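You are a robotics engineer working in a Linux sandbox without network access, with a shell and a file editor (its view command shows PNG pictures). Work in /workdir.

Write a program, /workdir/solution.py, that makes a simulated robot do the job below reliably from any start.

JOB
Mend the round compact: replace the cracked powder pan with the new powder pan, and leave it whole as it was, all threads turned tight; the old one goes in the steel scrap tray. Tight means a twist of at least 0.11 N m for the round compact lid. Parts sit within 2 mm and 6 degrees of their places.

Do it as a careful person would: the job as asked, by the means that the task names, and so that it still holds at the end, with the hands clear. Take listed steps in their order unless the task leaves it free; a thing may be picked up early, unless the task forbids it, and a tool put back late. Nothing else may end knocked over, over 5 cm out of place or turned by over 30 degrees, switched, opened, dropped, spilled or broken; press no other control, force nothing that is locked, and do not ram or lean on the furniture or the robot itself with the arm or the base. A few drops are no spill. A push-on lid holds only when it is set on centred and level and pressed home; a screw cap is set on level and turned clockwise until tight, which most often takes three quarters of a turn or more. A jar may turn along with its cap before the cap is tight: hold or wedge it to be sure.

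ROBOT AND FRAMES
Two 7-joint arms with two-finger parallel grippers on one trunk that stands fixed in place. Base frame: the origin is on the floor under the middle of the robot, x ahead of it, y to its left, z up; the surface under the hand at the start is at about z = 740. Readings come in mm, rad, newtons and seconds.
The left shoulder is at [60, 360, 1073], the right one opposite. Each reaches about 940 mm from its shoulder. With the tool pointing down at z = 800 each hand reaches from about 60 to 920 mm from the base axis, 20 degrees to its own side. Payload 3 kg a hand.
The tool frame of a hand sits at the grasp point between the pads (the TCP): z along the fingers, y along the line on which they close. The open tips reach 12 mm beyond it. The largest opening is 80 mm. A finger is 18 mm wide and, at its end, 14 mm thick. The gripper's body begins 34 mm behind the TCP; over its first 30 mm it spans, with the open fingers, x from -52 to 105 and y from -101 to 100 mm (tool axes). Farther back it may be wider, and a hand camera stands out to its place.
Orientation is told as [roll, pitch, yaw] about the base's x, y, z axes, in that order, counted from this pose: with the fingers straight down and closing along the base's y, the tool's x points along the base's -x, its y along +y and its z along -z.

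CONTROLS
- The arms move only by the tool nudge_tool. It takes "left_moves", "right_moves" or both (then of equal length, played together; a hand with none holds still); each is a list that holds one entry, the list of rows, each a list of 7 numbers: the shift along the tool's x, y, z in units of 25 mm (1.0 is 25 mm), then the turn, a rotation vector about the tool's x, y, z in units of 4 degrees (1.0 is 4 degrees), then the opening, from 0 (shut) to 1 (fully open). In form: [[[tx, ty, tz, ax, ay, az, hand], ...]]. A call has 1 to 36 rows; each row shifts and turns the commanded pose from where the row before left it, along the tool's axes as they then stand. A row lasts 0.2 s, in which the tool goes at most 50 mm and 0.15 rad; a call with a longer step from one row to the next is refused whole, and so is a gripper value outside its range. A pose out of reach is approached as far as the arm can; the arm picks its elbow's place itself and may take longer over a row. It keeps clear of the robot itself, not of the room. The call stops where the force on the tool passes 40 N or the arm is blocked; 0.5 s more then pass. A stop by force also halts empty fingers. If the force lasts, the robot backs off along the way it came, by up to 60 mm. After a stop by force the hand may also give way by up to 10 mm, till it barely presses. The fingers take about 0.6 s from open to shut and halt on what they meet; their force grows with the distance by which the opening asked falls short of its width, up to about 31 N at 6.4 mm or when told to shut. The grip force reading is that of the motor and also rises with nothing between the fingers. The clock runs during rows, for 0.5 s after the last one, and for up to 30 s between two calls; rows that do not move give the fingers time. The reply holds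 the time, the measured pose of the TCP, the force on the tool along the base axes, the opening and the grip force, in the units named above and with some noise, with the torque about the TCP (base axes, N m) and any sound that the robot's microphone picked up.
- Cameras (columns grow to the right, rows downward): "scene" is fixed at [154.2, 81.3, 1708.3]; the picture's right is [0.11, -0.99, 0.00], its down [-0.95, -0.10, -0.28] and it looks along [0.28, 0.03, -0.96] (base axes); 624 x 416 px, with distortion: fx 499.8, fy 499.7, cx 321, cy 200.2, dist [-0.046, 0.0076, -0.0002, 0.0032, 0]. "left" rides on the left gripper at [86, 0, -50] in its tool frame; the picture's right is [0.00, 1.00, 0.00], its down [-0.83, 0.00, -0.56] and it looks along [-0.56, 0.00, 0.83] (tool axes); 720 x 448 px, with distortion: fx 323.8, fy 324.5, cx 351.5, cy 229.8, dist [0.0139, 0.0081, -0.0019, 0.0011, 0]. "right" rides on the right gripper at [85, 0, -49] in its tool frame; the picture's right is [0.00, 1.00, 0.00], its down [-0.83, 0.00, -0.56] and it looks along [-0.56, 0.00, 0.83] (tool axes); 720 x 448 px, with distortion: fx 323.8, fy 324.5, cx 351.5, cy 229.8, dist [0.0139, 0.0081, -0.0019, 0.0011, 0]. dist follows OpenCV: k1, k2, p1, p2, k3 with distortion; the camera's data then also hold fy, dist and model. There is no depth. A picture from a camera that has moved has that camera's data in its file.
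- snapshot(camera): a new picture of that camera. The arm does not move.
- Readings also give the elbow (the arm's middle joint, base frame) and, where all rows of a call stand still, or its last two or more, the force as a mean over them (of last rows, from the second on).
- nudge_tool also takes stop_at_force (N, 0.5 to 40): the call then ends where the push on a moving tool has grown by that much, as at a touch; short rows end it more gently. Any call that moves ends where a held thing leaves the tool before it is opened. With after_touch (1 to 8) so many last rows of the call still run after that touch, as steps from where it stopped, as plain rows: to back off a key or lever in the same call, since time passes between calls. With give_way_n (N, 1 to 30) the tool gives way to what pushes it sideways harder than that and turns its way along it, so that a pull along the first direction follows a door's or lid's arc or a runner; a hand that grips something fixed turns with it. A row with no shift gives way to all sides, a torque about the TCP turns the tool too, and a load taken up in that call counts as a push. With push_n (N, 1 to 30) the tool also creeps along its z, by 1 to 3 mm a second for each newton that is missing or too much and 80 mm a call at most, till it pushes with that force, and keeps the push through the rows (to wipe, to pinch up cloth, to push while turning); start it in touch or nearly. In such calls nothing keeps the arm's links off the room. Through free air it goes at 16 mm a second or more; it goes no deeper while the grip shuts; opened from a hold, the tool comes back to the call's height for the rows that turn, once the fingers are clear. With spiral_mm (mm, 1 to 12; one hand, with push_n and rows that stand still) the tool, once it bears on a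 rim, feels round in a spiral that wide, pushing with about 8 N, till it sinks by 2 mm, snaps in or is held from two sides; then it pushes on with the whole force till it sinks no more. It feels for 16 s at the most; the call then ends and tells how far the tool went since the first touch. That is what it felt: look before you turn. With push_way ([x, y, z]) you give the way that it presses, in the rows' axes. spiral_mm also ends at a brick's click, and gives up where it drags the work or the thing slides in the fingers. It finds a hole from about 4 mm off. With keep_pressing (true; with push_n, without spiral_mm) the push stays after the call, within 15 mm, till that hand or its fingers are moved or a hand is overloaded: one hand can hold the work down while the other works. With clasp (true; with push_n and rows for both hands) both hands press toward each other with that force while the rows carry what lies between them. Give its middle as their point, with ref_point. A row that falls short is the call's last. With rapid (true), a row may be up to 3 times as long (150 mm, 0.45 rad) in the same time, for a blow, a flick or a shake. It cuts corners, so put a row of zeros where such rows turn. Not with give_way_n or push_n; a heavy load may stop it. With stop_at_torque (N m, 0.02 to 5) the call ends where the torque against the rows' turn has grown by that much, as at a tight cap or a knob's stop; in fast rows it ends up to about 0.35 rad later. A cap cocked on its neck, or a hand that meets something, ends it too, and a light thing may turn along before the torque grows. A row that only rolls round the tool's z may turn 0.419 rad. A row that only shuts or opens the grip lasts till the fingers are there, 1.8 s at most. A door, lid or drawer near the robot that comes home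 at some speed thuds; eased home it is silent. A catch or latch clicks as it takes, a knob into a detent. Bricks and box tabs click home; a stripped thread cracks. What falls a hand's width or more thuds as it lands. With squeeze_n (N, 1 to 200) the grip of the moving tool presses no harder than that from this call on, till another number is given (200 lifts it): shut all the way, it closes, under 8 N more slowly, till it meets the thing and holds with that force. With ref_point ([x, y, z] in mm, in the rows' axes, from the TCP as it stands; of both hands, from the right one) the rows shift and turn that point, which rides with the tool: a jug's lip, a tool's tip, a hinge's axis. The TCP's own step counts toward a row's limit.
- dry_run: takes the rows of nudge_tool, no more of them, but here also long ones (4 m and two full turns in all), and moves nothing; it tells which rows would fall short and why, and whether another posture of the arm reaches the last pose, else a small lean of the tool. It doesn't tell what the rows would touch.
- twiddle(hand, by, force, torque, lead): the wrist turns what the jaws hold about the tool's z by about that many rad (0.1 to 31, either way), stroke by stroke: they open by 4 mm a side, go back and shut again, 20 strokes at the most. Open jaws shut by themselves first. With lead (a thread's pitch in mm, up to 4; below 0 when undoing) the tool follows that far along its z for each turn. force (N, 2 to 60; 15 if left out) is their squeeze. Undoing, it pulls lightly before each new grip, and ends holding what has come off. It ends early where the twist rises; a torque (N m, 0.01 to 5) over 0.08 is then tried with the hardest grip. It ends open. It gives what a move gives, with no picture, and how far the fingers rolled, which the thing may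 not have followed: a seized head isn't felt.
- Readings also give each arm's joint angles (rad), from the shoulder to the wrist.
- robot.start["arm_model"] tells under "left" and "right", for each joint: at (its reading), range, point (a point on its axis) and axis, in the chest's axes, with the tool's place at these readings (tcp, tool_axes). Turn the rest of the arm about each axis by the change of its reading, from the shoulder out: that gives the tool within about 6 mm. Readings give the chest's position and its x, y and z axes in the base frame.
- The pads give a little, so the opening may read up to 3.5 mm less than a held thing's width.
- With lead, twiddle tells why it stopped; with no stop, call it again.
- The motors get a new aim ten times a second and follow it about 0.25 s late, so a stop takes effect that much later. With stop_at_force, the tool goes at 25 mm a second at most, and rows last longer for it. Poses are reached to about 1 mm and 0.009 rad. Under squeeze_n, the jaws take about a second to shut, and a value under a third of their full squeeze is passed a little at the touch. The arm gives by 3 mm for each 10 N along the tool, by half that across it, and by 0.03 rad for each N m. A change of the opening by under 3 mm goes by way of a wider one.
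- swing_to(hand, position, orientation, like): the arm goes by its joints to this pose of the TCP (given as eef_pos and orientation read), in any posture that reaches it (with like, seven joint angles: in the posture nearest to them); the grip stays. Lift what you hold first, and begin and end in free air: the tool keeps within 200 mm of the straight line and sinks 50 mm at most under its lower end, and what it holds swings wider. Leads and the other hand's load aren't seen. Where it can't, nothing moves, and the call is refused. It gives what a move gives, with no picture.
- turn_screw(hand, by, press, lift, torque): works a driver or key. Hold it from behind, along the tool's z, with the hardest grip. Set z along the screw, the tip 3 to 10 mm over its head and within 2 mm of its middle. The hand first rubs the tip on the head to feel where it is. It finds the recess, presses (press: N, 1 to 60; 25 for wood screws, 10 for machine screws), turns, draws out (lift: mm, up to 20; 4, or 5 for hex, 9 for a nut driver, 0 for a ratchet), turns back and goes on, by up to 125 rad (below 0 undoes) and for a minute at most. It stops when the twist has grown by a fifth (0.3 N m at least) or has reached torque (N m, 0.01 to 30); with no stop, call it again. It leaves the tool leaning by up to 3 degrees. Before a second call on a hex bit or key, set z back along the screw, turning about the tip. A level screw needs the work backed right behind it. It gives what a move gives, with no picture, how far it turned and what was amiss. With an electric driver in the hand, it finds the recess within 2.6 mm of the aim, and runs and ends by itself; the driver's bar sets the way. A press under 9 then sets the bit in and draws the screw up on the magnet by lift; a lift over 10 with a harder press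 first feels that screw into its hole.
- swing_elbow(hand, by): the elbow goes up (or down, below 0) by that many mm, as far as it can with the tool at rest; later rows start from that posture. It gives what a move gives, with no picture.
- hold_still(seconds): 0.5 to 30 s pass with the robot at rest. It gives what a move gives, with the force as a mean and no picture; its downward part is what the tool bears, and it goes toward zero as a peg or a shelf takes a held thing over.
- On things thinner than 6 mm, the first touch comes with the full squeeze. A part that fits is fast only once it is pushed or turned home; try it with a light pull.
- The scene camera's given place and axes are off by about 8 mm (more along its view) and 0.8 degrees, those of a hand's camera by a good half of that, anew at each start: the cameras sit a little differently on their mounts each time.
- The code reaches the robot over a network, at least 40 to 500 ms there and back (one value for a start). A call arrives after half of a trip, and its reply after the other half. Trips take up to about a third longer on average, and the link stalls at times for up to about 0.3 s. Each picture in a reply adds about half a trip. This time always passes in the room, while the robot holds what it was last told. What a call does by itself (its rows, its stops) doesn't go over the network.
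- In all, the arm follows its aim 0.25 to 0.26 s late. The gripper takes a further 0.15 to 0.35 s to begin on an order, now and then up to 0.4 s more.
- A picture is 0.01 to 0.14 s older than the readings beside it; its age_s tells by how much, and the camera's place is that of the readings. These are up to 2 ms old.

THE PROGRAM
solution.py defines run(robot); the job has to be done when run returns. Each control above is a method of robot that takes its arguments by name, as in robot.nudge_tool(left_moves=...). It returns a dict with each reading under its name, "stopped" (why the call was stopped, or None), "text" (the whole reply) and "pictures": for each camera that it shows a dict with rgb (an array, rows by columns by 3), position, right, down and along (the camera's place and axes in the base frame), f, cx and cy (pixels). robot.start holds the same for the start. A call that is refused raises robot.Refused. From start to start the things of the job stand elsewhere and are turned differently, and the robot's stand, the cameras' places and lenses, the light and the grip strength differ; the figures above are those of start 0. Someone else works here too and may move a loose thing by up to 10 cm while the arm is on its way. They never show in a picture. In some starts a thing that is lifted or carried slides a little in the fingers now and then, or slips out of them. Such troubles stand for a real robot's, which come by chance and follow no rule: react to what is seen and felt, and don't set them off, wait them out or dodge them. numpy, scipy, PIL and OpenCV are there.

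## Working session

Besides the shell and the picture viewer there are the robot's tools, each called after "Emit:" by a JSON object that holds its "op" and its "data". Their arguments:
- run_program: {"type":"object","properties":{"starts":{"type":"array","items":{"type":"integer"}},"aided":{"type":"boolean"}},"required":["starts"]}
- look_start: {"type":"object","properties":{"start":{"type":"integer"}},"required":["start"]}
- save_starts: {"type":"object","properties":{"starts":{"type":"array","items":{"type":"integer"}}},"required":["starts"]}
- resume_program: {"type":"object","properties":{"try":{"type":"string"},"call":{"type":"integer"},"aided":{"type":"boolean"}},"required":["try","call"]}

Start 0 reads:
time_s: 0.0
left_eef_pos: [536.7, 363.3, 1039.8]
left_orientation: [0.0, 0.0, 0.0]
left_wrist_force: [0.2, 0.6, 0.1]
left_ft_torque: [0.01, -0.03, -0.02]
left_gripper_width: 79.8
left_finger_force: 0.1
left_joint angles: [-0.017, -0.175, 0.009, 2.354, 0.002, 0.963, -0.009]
left_elbow: [83.4, 359.1, 1397.9]
right_eef_pos: [646.0, -129.2, 1063.4]
right_orientation: [0.0, 0.0, 0.0]
right_wrist_force: [0.2, 0.0, -0.5]
right_ft_torque: [-0.01, 0.0, 0.0]
right_gripper_width: 80.0
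right_finger_force: 0.0
right_joint angles: [0.311, 0.255, 0.072, 1.754, -0.019, 1.133, 0.387]
right_elbow: [209.6, -306.1, 1357.7]
chest position: [0.1, -0.0, 1073.0]
chest axes: [[1.0, 0.0, 0.0], [0.0, 1.0, 0.0], [0.0, 0.0, 1.0]]
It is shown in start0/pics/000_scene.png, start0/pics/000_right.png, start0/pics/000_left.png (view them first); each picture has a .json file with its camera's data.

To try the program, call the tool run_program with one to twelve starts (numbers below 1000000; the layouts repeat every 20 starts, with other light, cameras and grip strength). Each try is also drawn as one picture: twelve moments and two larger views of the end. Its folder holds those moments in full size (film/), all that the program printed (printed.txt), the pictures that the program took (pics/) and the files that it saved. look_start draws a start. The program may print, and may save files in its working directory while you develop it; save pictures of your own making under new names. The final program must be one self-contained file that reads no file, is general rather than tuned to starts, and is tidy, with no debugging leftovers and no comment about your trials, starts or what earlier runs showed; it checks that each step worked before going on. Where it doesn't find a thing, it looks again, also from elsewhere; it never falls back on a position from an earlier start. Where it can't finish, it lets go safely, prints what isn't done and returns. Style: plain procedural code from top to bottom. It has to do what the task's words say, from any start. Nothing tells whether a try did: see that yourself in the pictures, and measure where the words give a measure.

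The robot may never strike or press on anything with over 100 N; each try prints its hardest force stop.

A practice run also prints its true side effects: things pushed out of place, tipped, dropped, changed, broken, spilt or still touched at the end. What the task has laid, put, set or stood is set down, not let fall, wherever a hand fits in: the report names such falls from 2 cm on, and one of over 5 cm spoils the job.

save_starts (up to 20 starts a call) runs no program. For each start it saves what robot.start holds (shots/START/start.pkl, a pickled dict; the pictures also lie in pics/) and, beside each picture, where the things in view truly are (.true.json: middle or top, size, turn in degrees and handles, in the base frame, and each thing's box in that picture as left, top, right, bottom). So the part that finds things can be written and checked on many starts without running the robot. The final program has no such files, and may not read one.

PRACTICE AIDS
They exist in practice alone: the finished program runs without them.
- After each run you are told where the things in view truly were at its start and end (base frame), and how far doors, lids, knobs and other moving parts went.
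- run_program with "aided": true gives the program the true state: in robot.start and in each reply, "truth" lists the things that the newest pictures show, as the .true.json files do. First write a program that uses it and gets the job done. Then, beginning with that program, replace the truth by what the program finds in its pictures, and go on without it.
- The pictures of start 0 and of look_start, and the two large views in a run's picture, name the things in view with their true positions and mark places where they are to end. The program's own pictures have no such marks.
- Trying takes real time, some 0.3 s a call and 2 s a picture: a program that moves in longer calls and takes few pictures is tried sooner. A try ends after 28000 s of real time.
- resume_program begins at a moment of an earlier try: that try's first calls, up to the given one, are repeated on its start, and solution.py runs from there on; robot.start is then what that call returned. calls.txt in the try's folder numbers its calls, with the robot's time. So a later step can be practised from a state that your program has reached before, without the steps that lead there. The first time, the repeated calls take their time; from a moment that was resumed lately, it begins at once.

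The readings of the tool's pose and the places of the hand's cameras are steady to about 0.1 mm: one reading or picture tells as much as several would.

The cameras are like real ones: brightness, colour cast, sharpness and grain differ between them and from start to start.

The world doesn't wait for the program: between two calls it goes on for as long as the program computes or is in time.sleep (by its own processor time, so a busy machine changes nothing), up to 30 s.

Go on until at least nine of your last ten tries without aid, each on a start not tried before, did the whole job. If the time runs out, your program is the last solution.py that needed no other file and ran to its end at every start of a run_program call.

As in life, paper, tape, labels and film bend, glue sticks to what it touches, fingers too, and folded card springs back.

```bash
cd /workdir; ls -laR . | head -50; cat start0/pics/*.json; nproc; free -g; python3 -c "import cv2, scipy, numpy; print(cv2.__version__, scipy.__version__, numpy.__version__)"
```

```text
.:
total 16
drwxr-xr-x  4 agent agent 4096 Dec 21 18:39 .
drwxr-xr-x 22 root  root  4096 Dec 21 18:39 ..
drwxr-xr-x  2 agent agent 4096 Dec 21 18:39 pics
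drwxr-xr-x  3 agent agent 4096 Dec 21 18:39 start0

./pics:
total 8
drwxr-xr-x 2 agent agent 4096 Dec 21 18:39 .
drwxr-xr-x 4 agent agent 4096 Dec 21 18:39 ..

./start0:
total 12
drwxr-xr-x 3 agent agent 4096 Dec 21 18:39 .
drwxr-xr-x 4 agent agent 4096 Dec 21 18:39 ..
drwxr-xr-x 2 agent agent 4096 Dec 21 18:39 pics

./start0/pics:
total 1064
drwxr-xr-x 2 agent agent   4096 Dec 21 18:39 .
drwxr-xr-x 3 agent agent   4096 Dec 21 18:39 ..
-rw-r--r-- 1 agent agent    270 Jan  1  1970 000_left.json
-rw-r--r-- 1 agent agent 359250 Jan  1  1970 000_left.png
-rw-r--r-- 1 agent agent    272 Jan  1  1970 000_right.json
-rw-r--r-- 1 agent agent 373987 Jan  1  1970 000_right.png
-rw-r--r-- 1 agent agent    270 Jan  1  1970 000_scene.json
-rw-r--r-- 1 agent agent 331152 Jan  1  1970 000_scene.png
{"position": [450.8, 363.0, 1091.2], "right": [0.0011, 1.0, 0.0009], "down": [0.8266, -0.0014, 0.5628], "along": [0.5628, 0.0002, -0.8266], "f": 323.8, "cx": 351.5, "cy": 229.8, "fy": 324.5, "dist": [0.0139, 0.0081, -0.0019, 0.0011, 0], "model": "radial", "age_s": 0.03}{"position": [560.7, -128.5, 1112.5], "right": [0.0009, 1.0, 0.0006], "down": [0.8266, -0.0012, 0.5627], "along": [0.5627, 0.0001, -0.8266], "f": 323.8, "cx": 351.5, "cy": 229.8, "fy": 324.5, "dist": [0.0139, 0.0081, -0.0019, 0.0011, 0], "model": "radial", "age_s": 0.051}{"position": [154.2, 81.3, 1708.3], "right": [0.1089, -0.9941, 0.0], "down": [-0.953, -0.1044, -0.2845], "along": [0.2828, 0.031, -0.9587], "f": 499.8, "cx": 321.0, "cy": 200.2, "fy": 499.7, "dist": [-0.046, 0.0076, -0.0002, 0.0032, 0], "model": "radial", "age_s": 0.08}2
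               total        used        free      shared  buff/cache   available
Mem:               3           0           3           0           0           3
Swap:              0           0           0
4.12.0 1.16.1 2.3.5
```

View /workdir/start0/pics/000_scene.png

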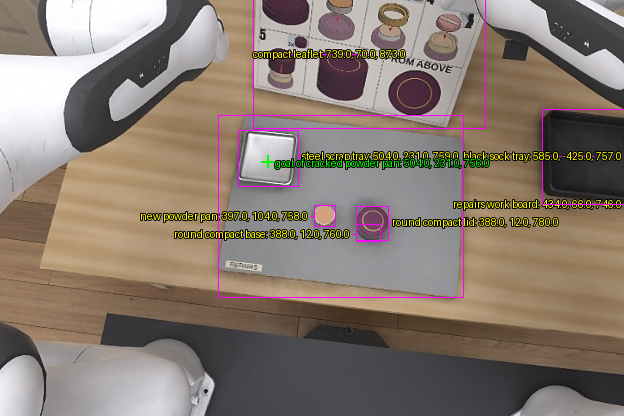

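View /workdir/start0/pics/000_right.png

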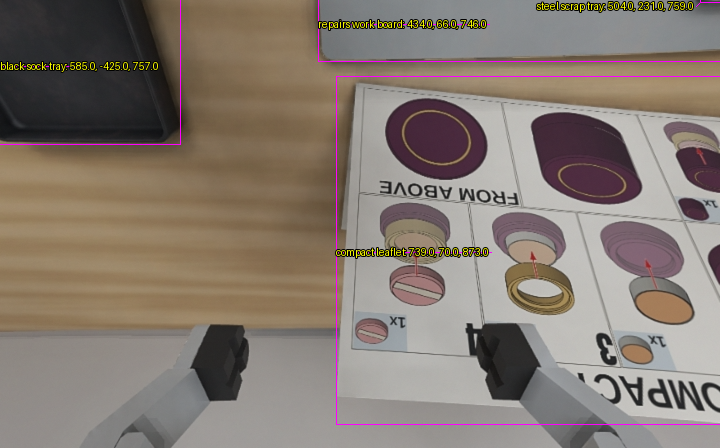

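View /workdir/start0/pics/000_left.png

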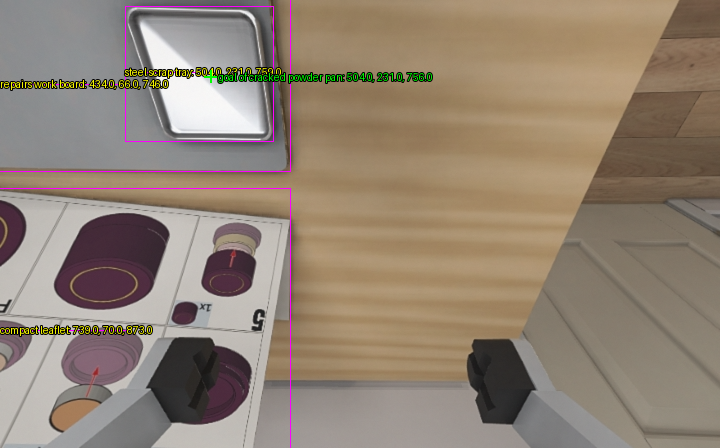

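Emit:
{"op": "save_starts", "data": {"starts": [0,1,2,3,4,5,6,7,8,9,10,11,12,13,14,15,16,17,18,19]}}

```text
shots/0: start.pkl, pics/000_scene.true.json, pics/000_right.true.json, pics/000_left.true.json
shots/1: start.pkl, pics/000_scene.true.json, pics/000_right.true.json, pics/000_left.true.json
shots/2: start.pkl, pics/000_scene.true.json, pics/000_right.true.json, pics/000_left.true.json
shots/3: start.pkl, pics/000_scene.true.json, pics/000_right.true.json, pics/000_left.true.json
shots/4: start.pkl, pics/000_scene.true.json, pics/000_right.true.json, pics/000_left.true.json
shots/5: start.pkl, pics/000_scene.true.json, pics/000_right.true.json, pics/000_left.true.json
shots/6: start.pkl, pics/000_scene.true.json, pics/000_right.true.json, pics/000_left.true.json
shots/7: start.pkl, pics/000_scene.true.json, pics/000_right.true.json, pics/000_left.true.json
shots/8: start.pkl, pics/000_scene.true.json, pics/000_right.true.json, pics/000_left.true.json
shots/9: start.pkl, pics/000_scene.true.json, pics/000_right.true.json, pics/000_left.true.json
shots/10: start.pkl, pics/000_scene.true.json, pics/000_right.true.json, pics/000_left.true.json
shots/11: start.pkl, pics/000_scene.true.json, pics/000_right.true.json, pics/000_left.true.json
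shots/12: start.pkl, pics/000_scene.true.json, pics/000_right.true.json, pics/000_left.true.json
shots/13: start.pkl, pics/000_scene.true.json, pics/000_right.true.json, pics/000_left.true.json
shots/14: start.pkl, pics/000_scene.true.json, pics/000_right.true.json, pics/000_left.true.json
shots/15: start.pkl, pics/000_scene.true.json, pics/000_right.true.json, pics/000_left.true.json
shots/16: start.pkl, pics/000_scene.true.json, pics/000_right.true.json, pics/000_left.true.json
shots/17: start.pkl, pics/000_scene.true.json, pics/000_right.true.json, pics/000_left.true.json
shots/18: start.pkl, pics/000_scene.true.json, pics/000_right.true.json, pics/000_left.true.json
shots/19: start.pkl, pics/000_scene.true.json, pics/000_right.true.json, pics/000_left.true.json
```

```bash
cd /workdir; ls -la shots/0 shots/0/pics; cat shots/0/pics/*.true.json; python3 -c "
import pickle
d=pickle.load(open('shots/0/start.pkl','rb'))
for k,v in d.items():
    if k=='pictures':
        for c,p in v.items(): print(c,{a:(b if a!='rgb' else b.shape) for a,b in p.items()})
    else: print(k,v)
"
python3 -c "
import cv2,numpy as np
for b in range(4):
    ims=[cv2.imread(f'shots/{i}/pics/000_scene.png') for i in range(b*6,min(20,b*6+6))]
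    while len(ims)<6: ims.append(ims[0]*0)
    cv2.imwrite(f'pics/m{b}.png',np.vstack([np.hstack(ims[:3]),np.hstack(ims[3:])]))
"
```

```text
shots/0:
total 2668
drwxr-xr-x  3 agent agent    4096 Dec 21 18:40 .
drwxr-xr-x 22 agent agent    4096 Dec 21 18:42 ..
drwxr-xr-x  2 agent agent    4096 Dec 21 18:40 pics
-rw-r--r--  1 agent agent 2719113 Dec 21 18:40 start.pkl

shots/0/pics:
total 1096
drwxr-xr-x 2 agent agent   4096 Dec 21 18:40 .
drwxr-xr-x 3 agent agent   4096 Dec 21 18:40 ..
-rw-r--r-- 1 agent agent    270 Jan  1  1970 000_left.json
-rw-r--r-- 1 agent agent 371726 Jan  1  1970 000_left.png
-rw-r--r-- 1 agent agent   1234 Jan  1  1970 000_left.true.json
-rw-r--r-- 1 agent agent    272 Jan  1  1970 000_right.json
-rw-r--r-- 1 agent agent 383307 Jan  1  1970 000_right.png
-rw-r--r-- 1 agent agent   1261 Jan  1  1970 000_right.true.json
-rw-r--r-- 1 agent agent    270 Jan  1  1970 000_scene.json
-rw-r--r-- 1 agent agent 328970 Jan  1  1970 000_scene.png
-rw-r--r-- 1 agent agent   1352 Jan  1  1970 000_scene.true.json
{"time_s": 0.0, "things": [{"name": "round compact base", "centre": [388.0, 12.0, 760.0], "size": [58.0, 58.0, 17.0], "yaw": -130.0, "tilt": 0, "foot_top_z": [752.0, 769.0]}, {"name": "new powder pan", "centre": [397.0, 104.0, 758.0], "size": [40.0, 40.0, 13.0], "yaw": 2.0, "tilt": 0, "foot_top_z": [752.0, 765.0]}, {"name": "round compact lid", "centre": [388.0, 12.0, 780.0], "size": [59.0, 59.0, 32.0], "yaw": -130.0, "tilt": 0, "foot_top_z": [764.0, 796.0]}, {"name": "scrap tray", "top": [504.0, 231.0, 756.0], "size": [104.0, 104.0], "yaw": -90.0}, {"name": "steel scrap tray", "centre": [504.0, 231.0, 759.0], "size": [110.0, 110.0, 14.0], "yaw": -90.0, "tilt": 0, "foot_top_z": [752.0, 766.0], "box": [125, 6, 273, 141]}, {"name": "compact leaflet", "centre":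 [739.0, 70.0, 873.0], "size": [420.0, 193.0, 265.0], "yaw": -96.0, "tilt": 0, "foot_top_z": [740.0, 1005.0], "box": [-28, 188, 290, 467]}, {"name": "repairs work board", "centre": [434.0, 66.0, 746.0], "size": [460.0, 330.0, 12.0], "yaw": -90.0, "tilt": 0, "foot_top_z": [740.0, 752.0], "box": [-30, -11, 290, 171]}, {"name": "black sock tray", "centre": [585.0, -425.0, 757.0], "size": [190.0, 180.0, 35.0], "yaw": -90.0, "tilt": 0, "foot_top_z": [740.0, 775.0]}]}{"time_s": 0.0, "things": [{"name": "round compact base", "centre": [388.0, 12.0, 760.0], "size": [58.0, 58.0, 17.0], "yaw": -130.0, "tilt": 0, "foot_top_z": [752.0, 769.0]}, {"name": "new powder pan", "centre": [397.0, 104.0, 758.0], "size": [40.0, 40.0, 13.0], "yaw": 2.0, "tilt": 0, "foot_top_z": [752.0, 765.0]}, {"name": "round compact lid", "centre": [388.0, 12.0, 780.0], "size": [59.0, 59.0, 32.0], "yaw": -130.0, "tilt": 0, "foot_top_z": [764.0, 796.0]}, {"name": "scrap tray", "top": [504.0, 231.0, 756.0], "size": [104.0, 104.0], "yaw": -90.0}, {"name": "steel scrap tray", "centre": [504.0, 231.0, 759.0], "size": [110.0, 110.0, 14.0], "yaw": -90.0, "tilt": 0, "foot_top_z": [752.0, 766.0], "box": [700, -12, 736, 2]}, {"name": "compact leaflet", "centre": [739.0, 70.0, 873.0], "size": [420.0, 193.0, 265.0], "yaw": -96.0, "tilt": 0, "foot_top_z": [740.0, 1005.0], "box": [336, 76, 732, 424]}, {"name": "repairs work board", "centre": [434.0, 66.0, 746.0], "size": [460.0, 330.0, 12.0], "yaw": -90.0, "tilt": 0, "foot_top_z": [740.0, 752.0], "box": [318, -12, 736, 61]}, {"name": "black sock tray", "centre": [585.0, -425.0, 757.0], "size": [190.0, 180.0, 35.0], "yaw": -90.0, "tilt": 0, "foot_top_z": [740.0, 775.0], "box": [-30, -11, 180, 144]}]}{"time_s": 0.0, "things": [{"name": "round compact base", "centre": [388.0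, 12.0, 760.0], "size": [58.0, 58.0, 17.0], "yaw": -130.0, "tilt": 0, "foot_top_z": [752.0, 769.0], "box": [356, 224, 380, 241]}, {"name": "new powder pan", "centre": [397.0, 104.0, 758.0], "size": [40.0, 40.0, 13.0], "yaw": 2.0, "tilt": 0, "foot_top_z": [752.0, 765.0], "box": [314, 205, 335, 226]}, {"name": "round compact lid", "centre": [388.0, 12.0, 780.0], "size": [59.0, 59.0, 32.0], "yaw": -130.0, "tilt": 0, "foot_top_z": [764.0, 796.0], "box": [356, 206, 388, 240]}, {"name": "scrap tray", "top": [504.0, 231.0, 756.0], "size": [104.0, 104.0], "yaw": -90.0}, {"name": "steel scrap tray", "centre": [504.0, 231.0, 759.0], "size": [110.0, 110.0, 14.0], "yaw": -90.0, "tilt": 0, "foot_top_z": [752.0, 766.0], "box": [238, 130, 298, 186]}, {"name": "compact leaflet", "centre": [739.0, 70.0, 873.0], "size": [420.0, 193.0, 265.0], "yaw": -96.0, "tilt": 0, "foot_top_z": [740.0, 1005.0], "box": [253, -22, 485, 128]}, {"name": "repairs work board", "centre": [434.0, 66.0, 746.0], "size": [460.0, 330.0, 12.0], "yaw": -90.0, "tilt": 0, "foot_top_z": [740.0, 752.0], "box": [218, 115, 463, 297]}, {"name": "black sock tray", "centre": [585.0, -425.0, 757.0], "size": [190.0, 180.0, 35.0], "yaw": -90.0, "tilt": 0, "foot_top_z": [740.0, 775.0], "box": [542, 109, 644, 204]}]}stopped None
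text time_s: 0.0
left_eef_pos: [536.7, 363.3, 1039.8]
left_orientation: [0.0, 0.0, 0.0]
left_wrist_force: [0.2, 0.6, 0.1]
left_ft_torque: [0.01, -0.03, -0.02]
left_gripper_width: 79.8
left_finger_force: 0.1
left_joint angles: [-0.017, -0.175, 0.009, 2.354, 0.002, 0.963, -0.009]
left_elbow: [83.4, 359.1, 1397.9]
right_eef_pos: [646.0, -129.2, 1063.4]
right_orientation: [0.0, 0.0, 0.0]
right_wrist_force: [0.2, 0.0, -0.5]
right_ft_torque: [-0.01, 0.0, 0.0]
right_gripper_width: 80.0
right_finger_force: 0.0
right_joint angles: [0.311, 0.255, 0.072, 1.754, -0.019, 1.133, 0.387]
right_elbow: [209.6, -306.1, 1357.7]
chest position: [0.1, -0.0, 1073.0]
chest axes: [[1.0, 0.0, 0.0], [0.0, 1.0, 0.0], [0.0, 0.0, 1.0]]
time_s 0.0
left_eef_pos [536.7, 363.3, 1039.8]
left_orientation [0.0, 0.0, 0.0]
left_wrist_force [0.2, 0.6, 0.1]
left_ft_torque [0.01, -0.03, -0.02]
left_gripper_width 79.8
left_finger_force 0.1
left_joint angles [-0.017, -0.175, 0.009, 2.354, 0.002, 0.963, -0.009]
left_elbow [83.4, 359.1, 1397.9]
right_eef_pos [646.0, -129.2, 1063.4]
right_orientation [0.0, 0.0, 0.0]
right_wrist_force [0.2, 0.0, -0.5]
right_ft_torque [-0.01, 0.0, 0.0]
right_gripper_width 80.0
right_finger_force 0.0
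right_joint angles [0.311, 0.255, 0.072, 1.754, -0.019, 1.133, 0.387]
right_elbow [209.6, -306.1, 1357.7]
chest position [0.1, -0.0, 1073.0]
chest axes [[1.0, 0.0, 0.0], [0.0, 1.0, 0.0], [0.0, 0.0, 1.0]]
scene {'position': array([ 154.2,   81.3, 1708.3]), 'right': array([ 0.1089, -0.9941,  0.    ]), 'down': array([-0.953 , -0.1044, -0.2845]), 'along': array([ 0.2828,  0.031 , -0.9587]), 'f': 499.8, 'cx': 321.0, 'cy': 200.2, 'fy': 499.7, 'dist': array([-0.046 ,  0.0076, -0.0002,  0.0032,  0.    ]), 'model': 'radial', 'age_s': 0.08, 'rgb': (416, 624, 3)}
right {'position': array([ 560.7, -128.5, 1112.5]), 'right': array([9.e-04, 1.e+00, 6.e-04]), 'down': array([ 0.8266, -0.0012,  0.5627]), 'along': array([ 5.627e-01,  1.000e-04, -8.266e-01]), 'f': 323.8, 'cx': 351.5, 'cy': 229.8, 'fy': 324.5, 'dist': array([ 0.0139,  0.0081, -0.0019,  0.0011,  0.    ]), 'model': 'radial', 'age_s': 0.051, 'rgb': (448, 720, 3)}
left {'position': array([ 450.8,  363. , 1091.2]), 'right': array([1.1e-03, 1.0e+00, 9.0e-04]), 'down': array([ 0.8266, -0.0014,  0.5628]), 'along': array([ 5.628e-01,  2.000e-04, -8.266e-01]), 'f': 323.8, 'cx': 351.5, 'cy': 229.8, 'fy': 324.5, 'dist': array([ 0.0139,  0.0081, -0.0019,  0.0011,  0.    ]), 'model': 'radial', 'age_s': 0.03, 'rgb': (448, 720, 3)}
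arm_model {'left': {'at': [-0.01745, -0.17488, 0.0096, 2.35358, 0.00192, 0.9629, -0.00925], 'range': [[-2.86234, 2.86234], [-1.72788, 1.72788], [-2.86234, 2.86234], [0.10472, 3.03687], [-2.86234, 2.86234], [-0.57596, 3.12414], [-3.64774, 2.07694]], 'point': [[60.0, 360.0, 0.0], [60.0, 360.0, 0.0], [5.0, 359.0, 311.2], [86.2, 359.7, 325.5], [448.6, 362.8, 173.9], [448.6, 362.8, 173.9], [536.6, 363.6, 66.9]], 'axis': [[0.0, 0.0, -1.0], [-0.0174, 0.9998, 0.0], [0.174, 0.003, -0.9847], [-0.008, 1.0, 0.0017], [-0.8208, -0.0076, 0.5711], [-0.0092, 1.0, 0.0], [0.0, 0.0, 1.0]], 'slides': [False, False, False, False, False, False, False], 'tcp': [536.6, 363.6, -33.1], 'tool_axes': [[-1.0, 0.0001, 0.0], [0.0001, 1.0, 0.0], [0.0, 0.0, -1.0]]}, 'right': {'at': [0.31032, 0.25412, 0.07138, 1.75475, -0.01972, 1.13342, 0.38764], 'range': [[-2.86234, 2.86234], [-1.72788, 1.72788], [-2.86234, 2.86234], [0.10472, 3.03687], [-2.86234, 2.86234], [-0.57596, 3.12414], [-3.64774, 2.07694]], 'point': [[60.0, -360.0, 0.0], [60.0, -360.0, 0.0], [135.7, -335.7, 305.8], [209.7, -305.8, 285.2], [564.7, -162.6, 197.2], [564.7, -162.6, 197.2], [646.2, -129.4, 90.2]], 'axis': [[0.0, 0.0, 1.0], [-0.3053, 0.9523, 0.0], [0.2395, 0.0768, 0.9679], [-0.3702, 0.9288, 0.0179], [0.8386, 0.3424, -0.4236], [-0.378, 0.9258, 0.0], [0.0, 0.0, -1.0]], 'slides': [False, False, False, False, False, False, False], 'tcp': [646.2, -129.4, -9.8], 'tool_axes': [[-1.0, 0.0001, 0.0], [0.0001, 1.0, 0.0], [0.0, 0.0, -1.0]]}}
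```

View /workdir/pics/m0.png

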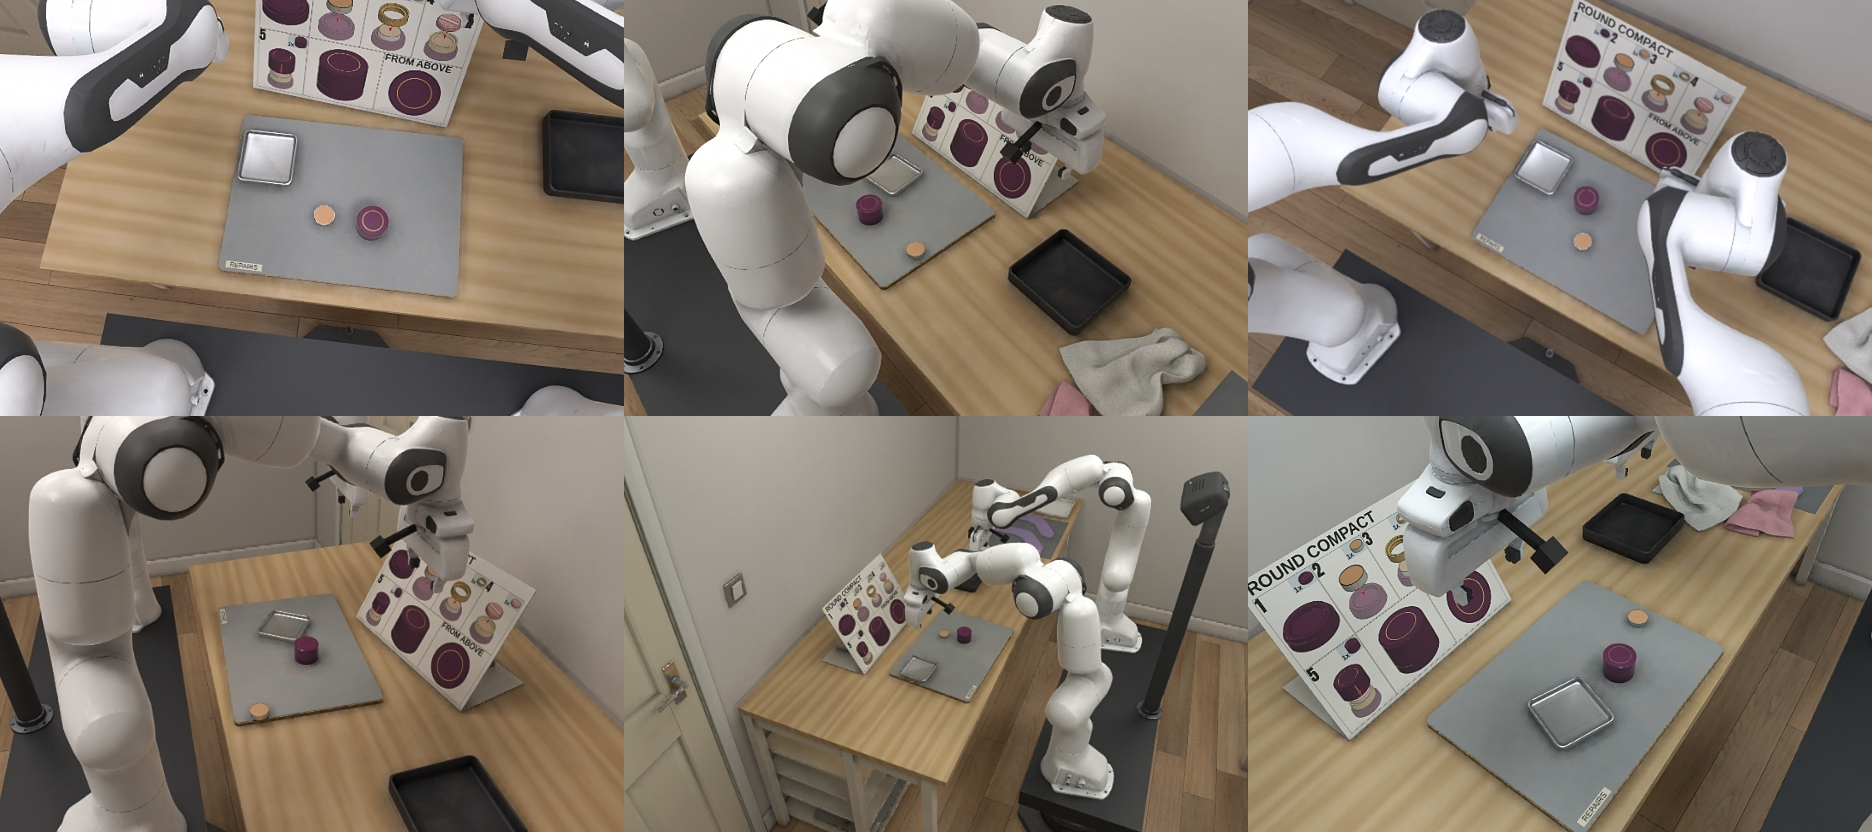

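View /workdir/pics/m1.png

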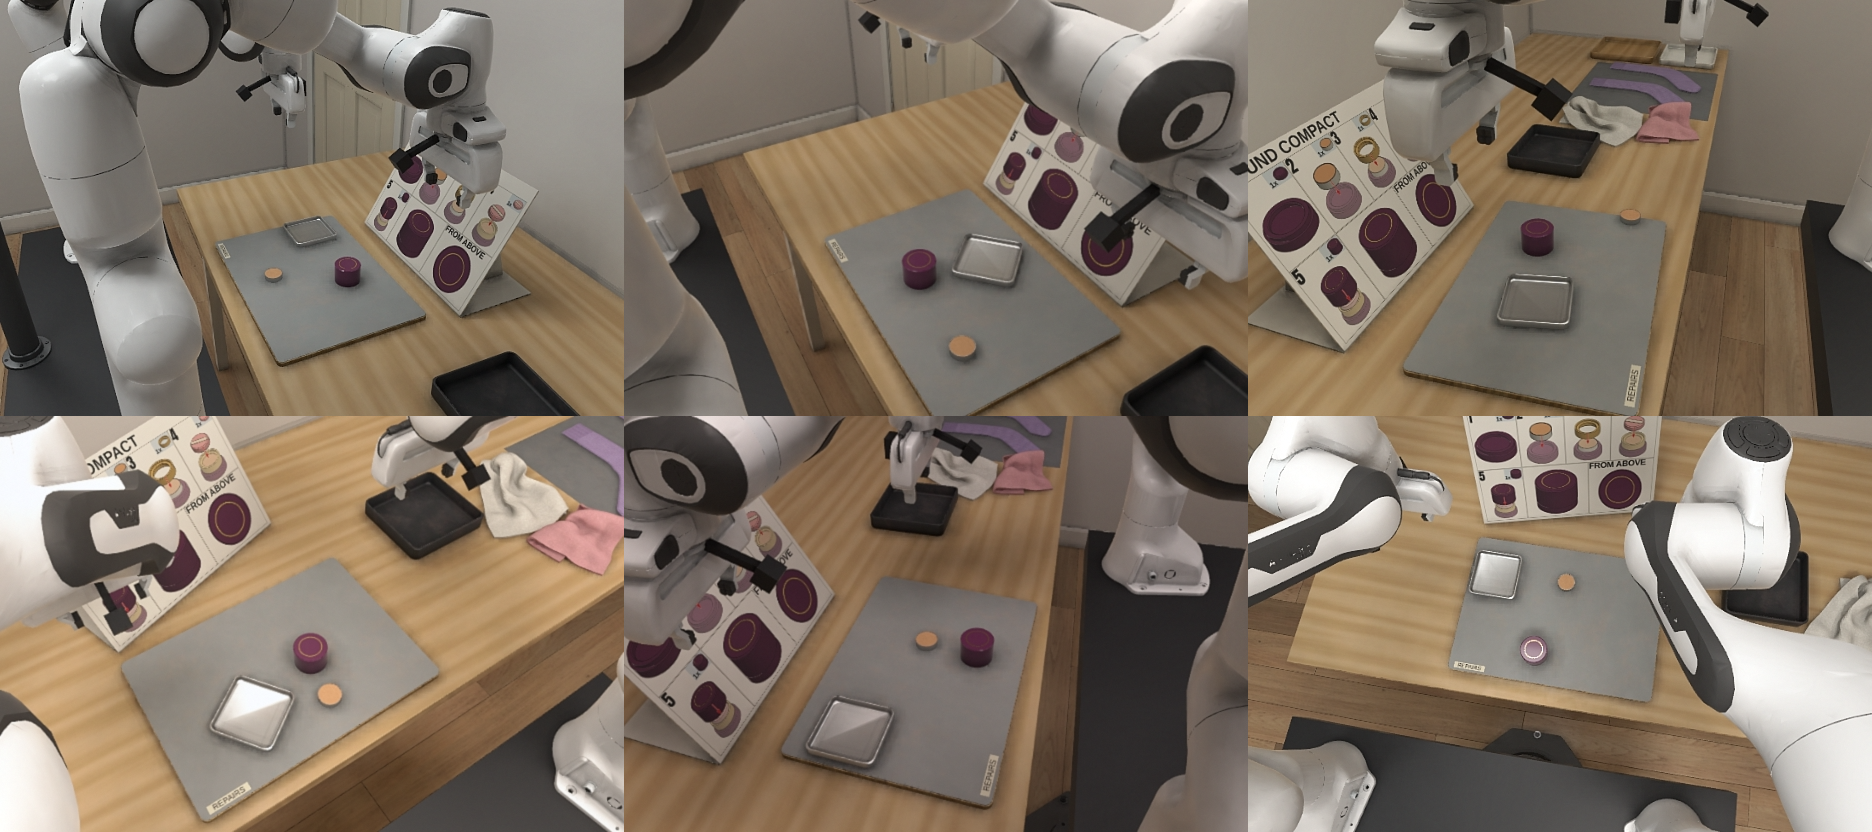

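View /workdir/pics/m2.png

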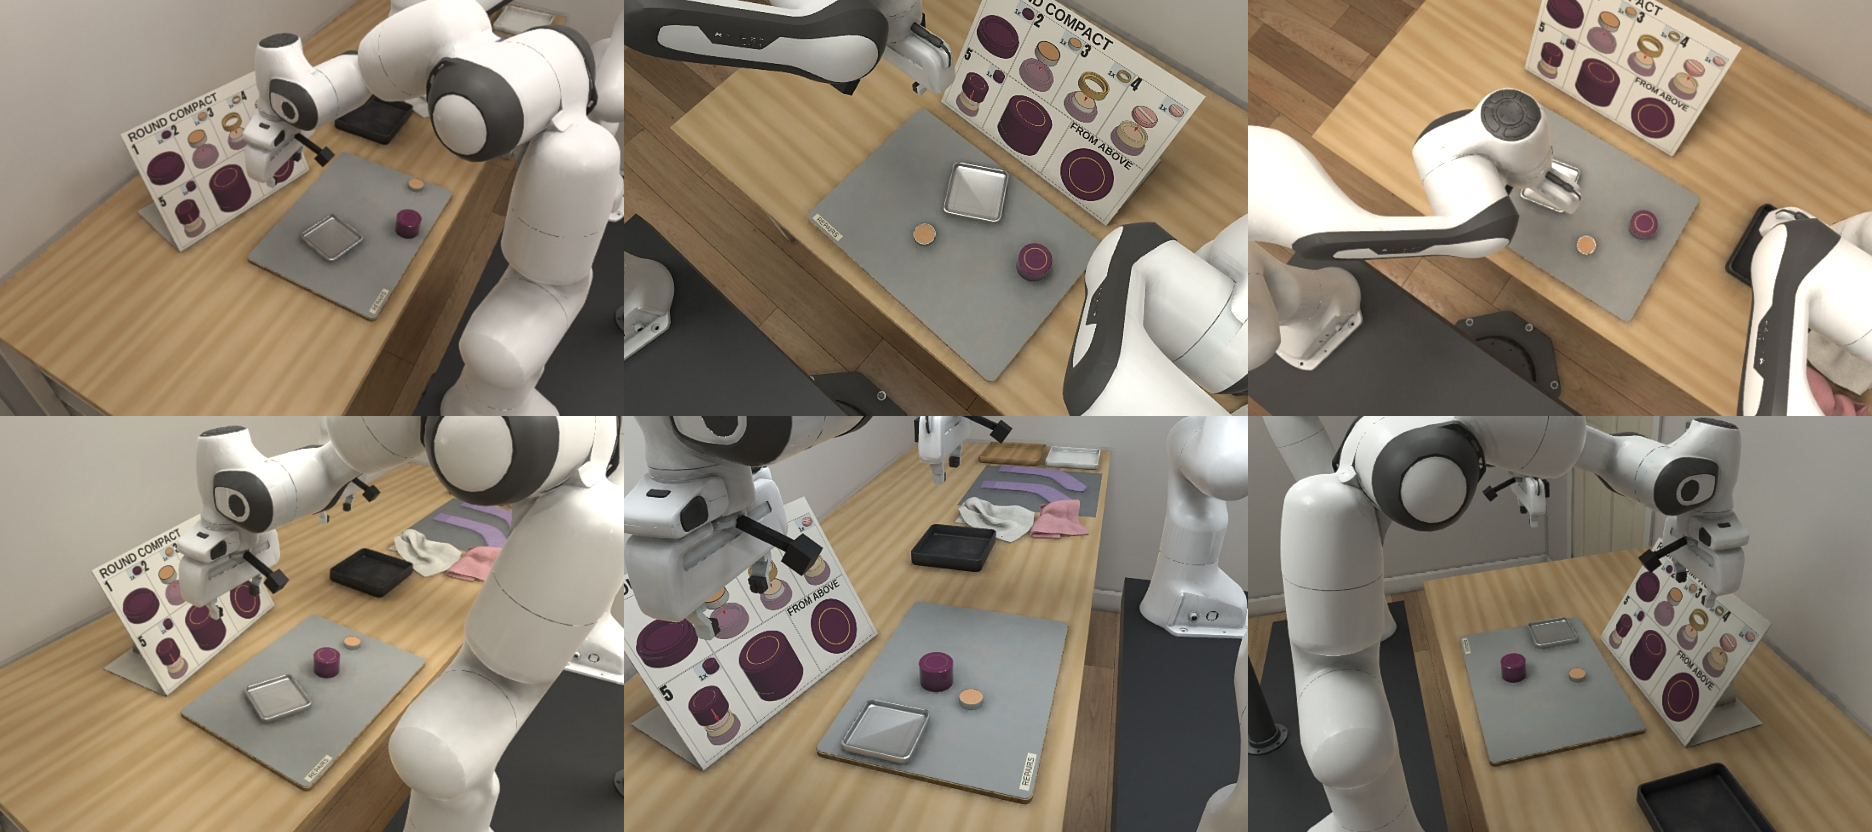

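```bash
cd /workdir; python3 -c "
import pickle,json,numpy as np
for i in range(20):
    d=pickle.load(open(f'shots/{i}/start.pkl','rb'))
    t=json.load(open(f'shots/{i}/pics/000_scene.true.json'))['things']
    print(i,'L',d['left_eef_pos'],d['left_orientation'],'R',d['right_eef_pos'],d['right_orientation'],'chest',d['chest position'],d['chest axes'][0], 'f',d['pictures']['left']['f'],d['pictures']['right']['f'],d['pictures']['left']['rgb'].shape,d['pictures']['left']['model'],d['pictures']['scene']['model'])
    for x in t:
        if x['name'] in ('round compact base','new powder pan','round compact lid','steel scrap tray','compact leaflet','repairs work board'):
            print('    ',x['name'][-10:],x['centre'],x['size'],x['yaw'],end=';')
    print()
"; python3 -c "
import cv2,numpy as np
a=cv2.imread('shots/0/pics/000_right.png')[80:400,340:720]
a=cv2.resize(cv2.rotate(a,cv2.ROTATE_180),None,fx=3,fy=3,interpolation=cv2.INTER_CUBIC)
cv2.imwrite('pics/leaf.png',a)
"
```

```text
0 L [536.7, 363.3, 1039.8] [0.0, 0.0, 0.0] R [646.0, -129.2, 1063.4] [0.0, 0.0, 0.0] chest [0.1, -0.0, 1073.0] [1.0, 0.0, 0.0] f 323.8 323.8 (448, 720, 3) radial radial
     mpact base [388.0, 12.0, 760.0] [58.0, 58.0, 17.0] -130.0;     powder pan [397.0, 104.0, 758.0] [40.0, 40.0, 13.0] 2.0;     ompact lid [388.0, 12.0, 780.0] [59.0, 59.0, 32.0] -130.0;     scrap tray [504.0, 231.0, 759.0] [110.0, 110.0, 14.0] -90.0;     ct leaflet [739.0, 70.0, 873.0] [420.0, 193.0, 265.0] -96.0;     work board [434.0, 66.0, 746.0] [460.0, 330.0, 12.0] -90.0;
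1 L [520.9, 183.4, 1090.0] [0.0, 0.0, 0.0] R [576.8, -319.7, 1027.1] [0.0, 0.0, 0.0] chest [-0.1, 0.2, 1072.9] [1.0, 0.0004, 0.0] f 323.8 323.8 (448, 720, 3) radial radial
     mpact base [378.0, -9.0, 760.0] [58.0, 58.0, 17.0] -121.0;     powder pan [391.0, -160.0, 758.0] [40.0, 40.0, 13.0] 150.0;     ompact lid [378.0, -9.0, 780.0] [59.0, 59.0, 32.0] -121.0;     scrap tray [497.0, 64.0, 759.0] [110.0, 110.0, 14.0] -172.0;     work board [445.0, 40.0, 746.0] [460.0, 330.0, 12.0] -90.0;     ct leaflet [742.0, -32.0, 873.0] [420.0, 193.0, 265.0] -89.0;
2 L [495.4, 284.1, 1041.2] [0.0, 0.0, 0.0] R [498.8, -194.9, 1091.2] [0.0, 0.0, 0.0] chest [0.1, 0.0, 1073.0] [1.0, 0.0004, 0.0] f 323.8 323.8 (448, 720, 3) radial radial
     mpact base [531.0, 46.0, 760.0] [58.0, 58.0, 17.0] -104.0;     powder pan [444.0, 7.0, 758.0] [40.0, 40.0, 13.0] 17.0;     ompact lid [531.0, 46.0, 780.0] [59.0, 59.0, 32.0] -104.0;     scrap tray [561.0, 179.0, 759.0] [110.0, 110.0, 14.0] -91.0;     work board [489.0, 15.0, 746.0] [460.0, 330.0, 12.0] -91.0;     ct leaflet [795.0, 55.0, 873.0] [420.0, 193.0, 265.0] -95.0;
3 L [636.9, 267.2, 1026.3] [0.0, 0.0, 0.002] R [623.2, -200.4, 1080.2] [0.0, 0.0, 0.0] chest [-0.0, 0.1, 1072.8] [1.0, 0.0004, 0.0] f 323.8 323.8 (448, 720, 3) radial radial
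     mpact base [456.0, 24.0, 760.0] [58.0, 58.0, 17.0] -50.0;     powder pan [309.0, -133.0, 758.0] [40.0, 40.0, 13.0] 121.0;     ompact lid [456.0, 24.0, 780.0] [59.0, 59.0, 32.0] -50.0;     ct leaflet [774.0, -17.0, 873.0] [420.0, 193.0, 265.0] -77.0;     scrap tray [435.0, 159.0, 759.0] [110.0, 110.0, 14.0] 145.0;     work board [431.0, 74.0, 746.0] [460.0, 330.0, 12.0] -94.0;
4 L [623.5, 161.7, 1029.8] [0.0, 0.0, 0.0] R [585.9, -311.0, 1052.2] [0.0, 0.0, 0.002] chest [-0.0, -0.0, 1073.0] [1.0, 0.0004, 0.0] f 323.8 323.8 (448, 720, 3) radial radial
     mpact base [570.0, -99.0, 760.0] [58.0, 58.0, 17.0] -112.0;     powder pan [653.0, -89.0, 758.0] [40.0, 40.0, 13.0] -99.0;     ompact lid [570.0, -99.0, 780.0] [59.0, 59.0, 32.0] -112.0;     scrap tray [662.0, 136.0, 759.0] [110.0, 110.0, 14.0] -94.0;     work board [581.0, -24.0, 746.0] [460.0, 330.0, 12.0] -94.0;     ct leaflet [933.0, 17.0, 873.0] [420.0, 193.0, 265.0] -92.0;
5 L [562.6, 235.3, 1090.7] [0.0, 0.0, 0.0] R [635.5, -255.2, 997.1] [0.0, 0.0, 0.0] chest [-0.1, 0.1, 1073.0] [1.0, 0.0004, 0.0] f 323.8 323.8 (448, 720, 3) radial radial
     mpact base [486.0, 24.0, 760.0] [58.0, 58.0, 17.0] -60.0;     powder pan [521.0, -107.0, 758.0] [40.0, 40.0, 13.0] 100.0;     ompact lid [486.0, 24.0, 780.0] [59.0, 59.0, 32.0] -60.0;     scrap tray [501.0, 152.0, 759.0] [110.0, 110.0, 14.0] -22.0;     work board [523.0, 80.0, 746.0] [460.0, 330.0, 12.0] -92.0;     ct leaflet [868.0, 188.0, 873.0] [420.0, 193.0, 265.0] -90.0;
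6 L [458.9, 234.5, 1057.8] [0.0, 0.0, 0.0] R [568.6, -270.0, 1078.0] [0.0, 0.0, 0.0] chest [-0.1, 0.1, 1072.9] [1.0, 0.0004, 0.0] f 323.8 323.8 (448, 720, 3) radial radial
     mpact base [502.0, -39.0, 760.0] [58.0, 58.0, 17.0] -124.0;     powder pan [352.0, 35.0, 758.0] [40.0, 40.0, 13.0] -12.0;     ompact lid [502.0, -39.0, 780.0] [59.0, 59.0, 32.0] -124.0;     scrap tray [498.0, 179.0, 759.0] [110.0, 110.0, 14.0] -88.0;     work board [433.0, 12.0, 746.0] [460.0, 330.0, 12.0] -88.0;     ct leaflet [758.0, -24.0, 873.0] [420.0, 193.0, 265.0] -89.0;
7 L [583.9, 235.7, 1054.8] [0.0, 0.0, 0.0] R [559.0, -363.8, 1018.3] [0.0, 0.0, 0.0] chest [-0.0, 0.0, 1072.8] [1.0, 0.0004, 0.0] f 323.8 323.8 (448, 720, 3) radial radial
     mpact base [437.0, -19.0, 760.0] [58.0, 58.0, 17.0] -95.0;     powder pan [416.0, -190.0, 758.0] [40.0, 40.0, 13.0] -81.0;     ompact lid [437.0, -19.0, 780.0] [59.0, 59.0, 32.0] -95.0;     ct leaflet [793.0, -36.0, 873.0] [420.0, 193.0, 265.0] -91.0;     scrap tray [561.0, -46.0, 759.0] [110.0, 110.0, 14.0] -47.0;     work board [491.0, -57.0, 746.0] [460.0, 330.0, 12.0] -91.0;
8 L [608.2, 145.0, 1093.1] [0.0, 0.0, 0.0] R [427.1, -343.4, 1077.5] [0.0, 0.0, 0.0] chest [0.0, 0.0, 1073.0] [1.0, 0.0004, 0.0] f 323.8 323.8 (448, 720, 3) radial radial
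     mpact base [645.0, -150.0, 760.0] [58.0, 58.0, 17.0] -46.0;     powder pan [504.0, -288.0, 758.0] [40.0, 40.0, 13.0] 9.0;     ompact lid [645.0, -150.0, 780.0] [59.0, 59.0, 32.0] -46.0;     scrap tray [596.0, -9.0, 759.0] [110.0, 110.0, 14.0] 12.0;     work board [584.0, -67.0, 746.0] [460.0, 330.0, 12.0] -86.0;
9 L [553.4, 179.4, 992.0] [0.0, 0.0, 0.001] R [504.8, -327.4, 1005.1] [0.0, 0.0, 0.0] chest [-0.1, 0.1, 1073.0] [1.0, 0.0004, 0.0] f 323.8 323.8 (448, 720, 3) radial radial
     mpact base [459.0, -77.0, 760.0] [58.0, 58.0, 17.0] -42.0;     powder pan [380.0, -64.0, 758.0] [40.0, 40.0, 13.0] 177.0;     ompact lid [459.0, -77.0, 780.0] [59.0, 59.0, 32.0] -42.0;     scrap tray [423.0, 57.0, 759.0] [110.0, 110.0, 14.0] -54.0;     work board [477.0, -22.0, 746.0] [460.0, 330.0, 12.0] -89.0;     ct leaflet [826.0, 34.0, 873.0] [420.0, 193.0, 265.0] -71.0;
10 L [626.2, 274.9, 1047.3] [0.0, 0.0, 0.0] R [493.2, -167.3, 995.1] [0.0, 0.0, 0.0] chest [0.2, -0.2, 1073.2] [1.0, 0.0, 0.0] f 323.8 323.8 (448, 720, 3) radial radial
     mpact base [350.0, -7.0, 760.0] [58.0, 58.0, 17.0] -105.0;     powder pan [444.0, -18.0, 758.0] [40.0, 40.0, 13.0] 178.0;     ompact lid [350.0, -7.0, 780.0] [59.0, 59.0, 32.0] -105.0;     scrap tray [510.0, 201.0, 759.0] [110.0, 110.0, 14.0] -93.0;     ct leaflet [771.0, 80.0, 873.0] [420.0, 193.0, 265.0] -93.0;     work board [432.0, 39.0, 746.0] [460.0, 330.0, 12.0] -93.0;
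11 L [541.9, 214.9, 1056.4] [0.0, 0.0, 0.0] R [538.9, -271.9, 1060.0] [0.0, 0.0, 0.0] chest [-0.1, 0.1, 1072.8] [1.0, 0.0004, 0.0] f 323.8 323.8 (448, 720, 3) radial radial
     powder pan [564.0, -66.0, 758.0] [40.0, 40.0, 13.0] -140.0;     ompact lid [390.0, -23.0, 780.0] [59.0, 59.0, 32.0] -58.0;     scrap tray [558.0, 102.0, 759.0] [110.0, 110.0, 14.0] -90.0;     work board [487.0, -63.0, 746.0] [460.0, 330.0, 12.0] -90.0;     ct leaflet [835.0, -19.0, 873.0] [420.0, 193.0, 265.0] -76.0;
12 L [579.2, 190.5, 990.7] [0.0, 0.0, 0.0] R [499.1, -202.0, 1016.4] [0.0, 0.0, 0.0] chest [0.0, -0.0, 1073.0] [1.0, 0.0, 0.0] f 323.8 323.8 (448, 720, 3) radial radial
     mpact base [361.0, 5.0, 760.0] [58.0, 58.0, 17.0] -53.0;     powder pan [404.0, -149.0, 758.0] [40.0, 40.0, 13.0] -136.0;     ompact lid [361.0, 5.0, 780.0] [59.0, 59.0, 32.0] -53.0;     scrap tray [501.0, 124.0, 759.0] [110.0, 110.0, 14.0] -17.0;     work board [478.0, 44.0, 746.0] [460.0, 330.0, 12.0] -91.0;     ct leaflet [829.0, 103.0, 873.0] [420.0, 193.0, 265.0] -105.0;
13 L [578.4, 145.4, 1052.4] [0.0, 0.0, 0.0] R [552.9, -367.5, 991.9] [0.0, 0.0, 0.0] chest [-0.1, -0.0, 1073.2] [1.0, 0.0004, 0.0] f 323.8 323.8 (448, 720, 3) radial radial
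     mpact base [563.0, -164.0, 760.0] [58.0, 58.0, 17.0] -51.0;     powder pan [484.0, 23.0, 758.0] [40.0, 40.0, 13.0] 135.0;     ompact lid [563.0, -164.0, 780.0] [59.0, 59.0, 32.0] -51.0;     scrap tray [612.0, 4.0, 759.0] [110.0, 110.0, 14.0] 117.0;     work board [526.0, -9.0, 746.0] [460.0, 330.0, 12.0] -92.0;     ct leaflet [823.0, -19.0, 873.0] [420.0, 193.0, 265.0] -93.0;
14 L [478.1, 82.7, 999.3] [0.0, 0.0, 0.0] R [584.2, -359.7, 1096.8] [0.0, 0.0, 0.0] chest [-0.0, 0.2, 1072.9] [1.0, 0.0004, 0.0] f 323.8 323.8 (448, 720, 3) radial radial
     mpact base [577.0, -129.0, 760.0] [58.0, 58.0, 17.0] -31.0;     powder pan [473.0, -50.0, 758.0] [40.0, 40.0, 13.0] -22.0;     ompact lid [577.0, -129.0, 780.0] [59.0, 59.0, 32.0] -31.0;     scrap tray [547.0, 95.0, 759.0] [110.0, 110.0, 14.0] -168.0;     work board [541.0, 17.0, 746.0] [460.0, 330.0, 12.0] -89.0;     ct leaflet [857.0, 107.0, 873.0] [420.0, 193.0, 265.0] -90.0;
15 L [506.6, 298.3, 1034.4] [0.0, 0.0, 0.0] R [607.5, -143.3, 1025.4] [0.0, 0.0, 0.0] chest [-0.0, 0.1, 1073.0] [1.0, 0.0, 0.0] f 323.8 323.8 (448, 720, 3) radial radial
     mpact base [474.0, 72.0, 760.0] [58.0, 58.0, 17.0] -121.0;     powder pan [482.0, -42.0, 758.0] [40.0, 40.0, 13.0] -42.0;     ompact lid [474.0, 72.0, 780.0] [59.0, 59.0, 32.0] -121.0;     scrap tray [496.0, 214.0, 759.0] [110.0, 110.0, 14.0] -116.0;     work board [474.0, 131.0, 746.0] [460.0, 330.0, 12.0] -89.0;     ct leaflet [820.0, 144.0, 873.0] [420.0, 193.0, 265.0] -83.0;
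16 L [595.9, 301.9, 1068.3] [0.0, 0.0, 0.0] R [503.8, -190.4, 1069.2] [0.0, 0.0, 0.0] chest [0.2, 0.0, 1073.1] [1.0, 0.0004, 0.0] f 323.8 323.8 (448, 720, 3) radial radial
     mpact base [473.0, 3.0, 760.0] [58.0, 58.0, 17.0] -77.0;     powder pan [402.0, 39.0, 758.0] [40.0, 40.0, 13.0] 88.0;     ompact lid [473.0, 3.0, 780.0] [59.0, 59.0, 32.0] -77.0;     scrap tray [509.0, 143.0, 759.0] [110.0, 110.0, 14.0] -91.0;     work board [437.0, -21.0, 746.0] [460.0, 330.0, 12.0] -91.0;     ct leaflet [783.0, 55.0, 873.0] [420.0, 193.0, 265.0] -106.0;
17 L [494.7, 285.8, 1040.5] [0.0, 0.0, 0.0] R [651.2, -245.7, 1082.5] [0.0, 0.0, 0.0] chest [-0.1, 0.1, 1072.9] [1.0, 0.0004, 0.0] f 323.8 323.8 (448, 720, 3) radial radial
     mpact base [377.0, 29.0, 760.0] [58.0, 58.0, 17.0] -109.0;     powder pan [515.0, -26.0, 758.0] [40.0, 40.0, 13.0] -12.0;     ompact lid [377.0, 29.0, 780.0] [59.0, 59.0, 32.0] -109.0;     scrap tray [514.0, 163.0, 759.0] [110.0, 110.0, 14.0] -92.0;     ct leaflet [734.0, -88.0, 873.0] [420.0, 193.0, 265.0] -88.0;     work board [438.0, 1.0, 746.0] [460.0, 330.0, 12.0] -92.0;
18 L [515.1, 112.5, 1086.2] [0.0, 0.0, 0.0] R [441.4, -310.2, 1071.5] [0.0, 0.0, 0.0] chest [-0.1, -0.0, 1073.1] [1.0, 0.0004, 0.0] f 323.8 323.8 (448, 720, 3) radial radial
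     mpact base [614.0, -107.0, 760.0] [58.0, 58.0, 17.0] -95.0;     powder pan [540.0, -30.0, 758.0] [40.0, 40.0, 13.0] -137.0;     ompact lid [614.0, -107.0, 780.0] [59.0, 59.0, 32.0] -95.0;     scrap tray [614.0, -255.0, 759.0] [110.0, 110.0, 14.0] -109.0;     work board [579.0, -76.0, 746.0] [460.0, 330.0, 12.0] -90.0;
19 L [556.4, 246.5, 1031.3] [0.0, 0.0, 0.0] R [631.9, -218.9, 1035.0] [0.0, 0.0, 0.0] chest [0.1, -0.0, 1073.1] [1.0, 0.0, 0.0] f 323.8 323.8 (448, 720, 3) radial radial
     mpact base [352.0, -4.0, 760.0] [58.0, 58.0, 17.0] -125.0;     powder pan [454.0, -107.0, 758.0] [40.0, 40.0, 13.0] 135.0;     ompact lid [352.0, -4.0, 780.0] [59.0, 59.0, 32.0] -125.0;     ct leaflet [754.0, 15.0, 873.0] [420.0, 193.0, 265.0] -96.0;     scrap tray [498.0, 58.0, 759.0] [110.0, 110.0, 14.0] -161.0;     work board [445.0, -10.0, 746.0] [460.0, 330.0, 12.0] -90.0;
```

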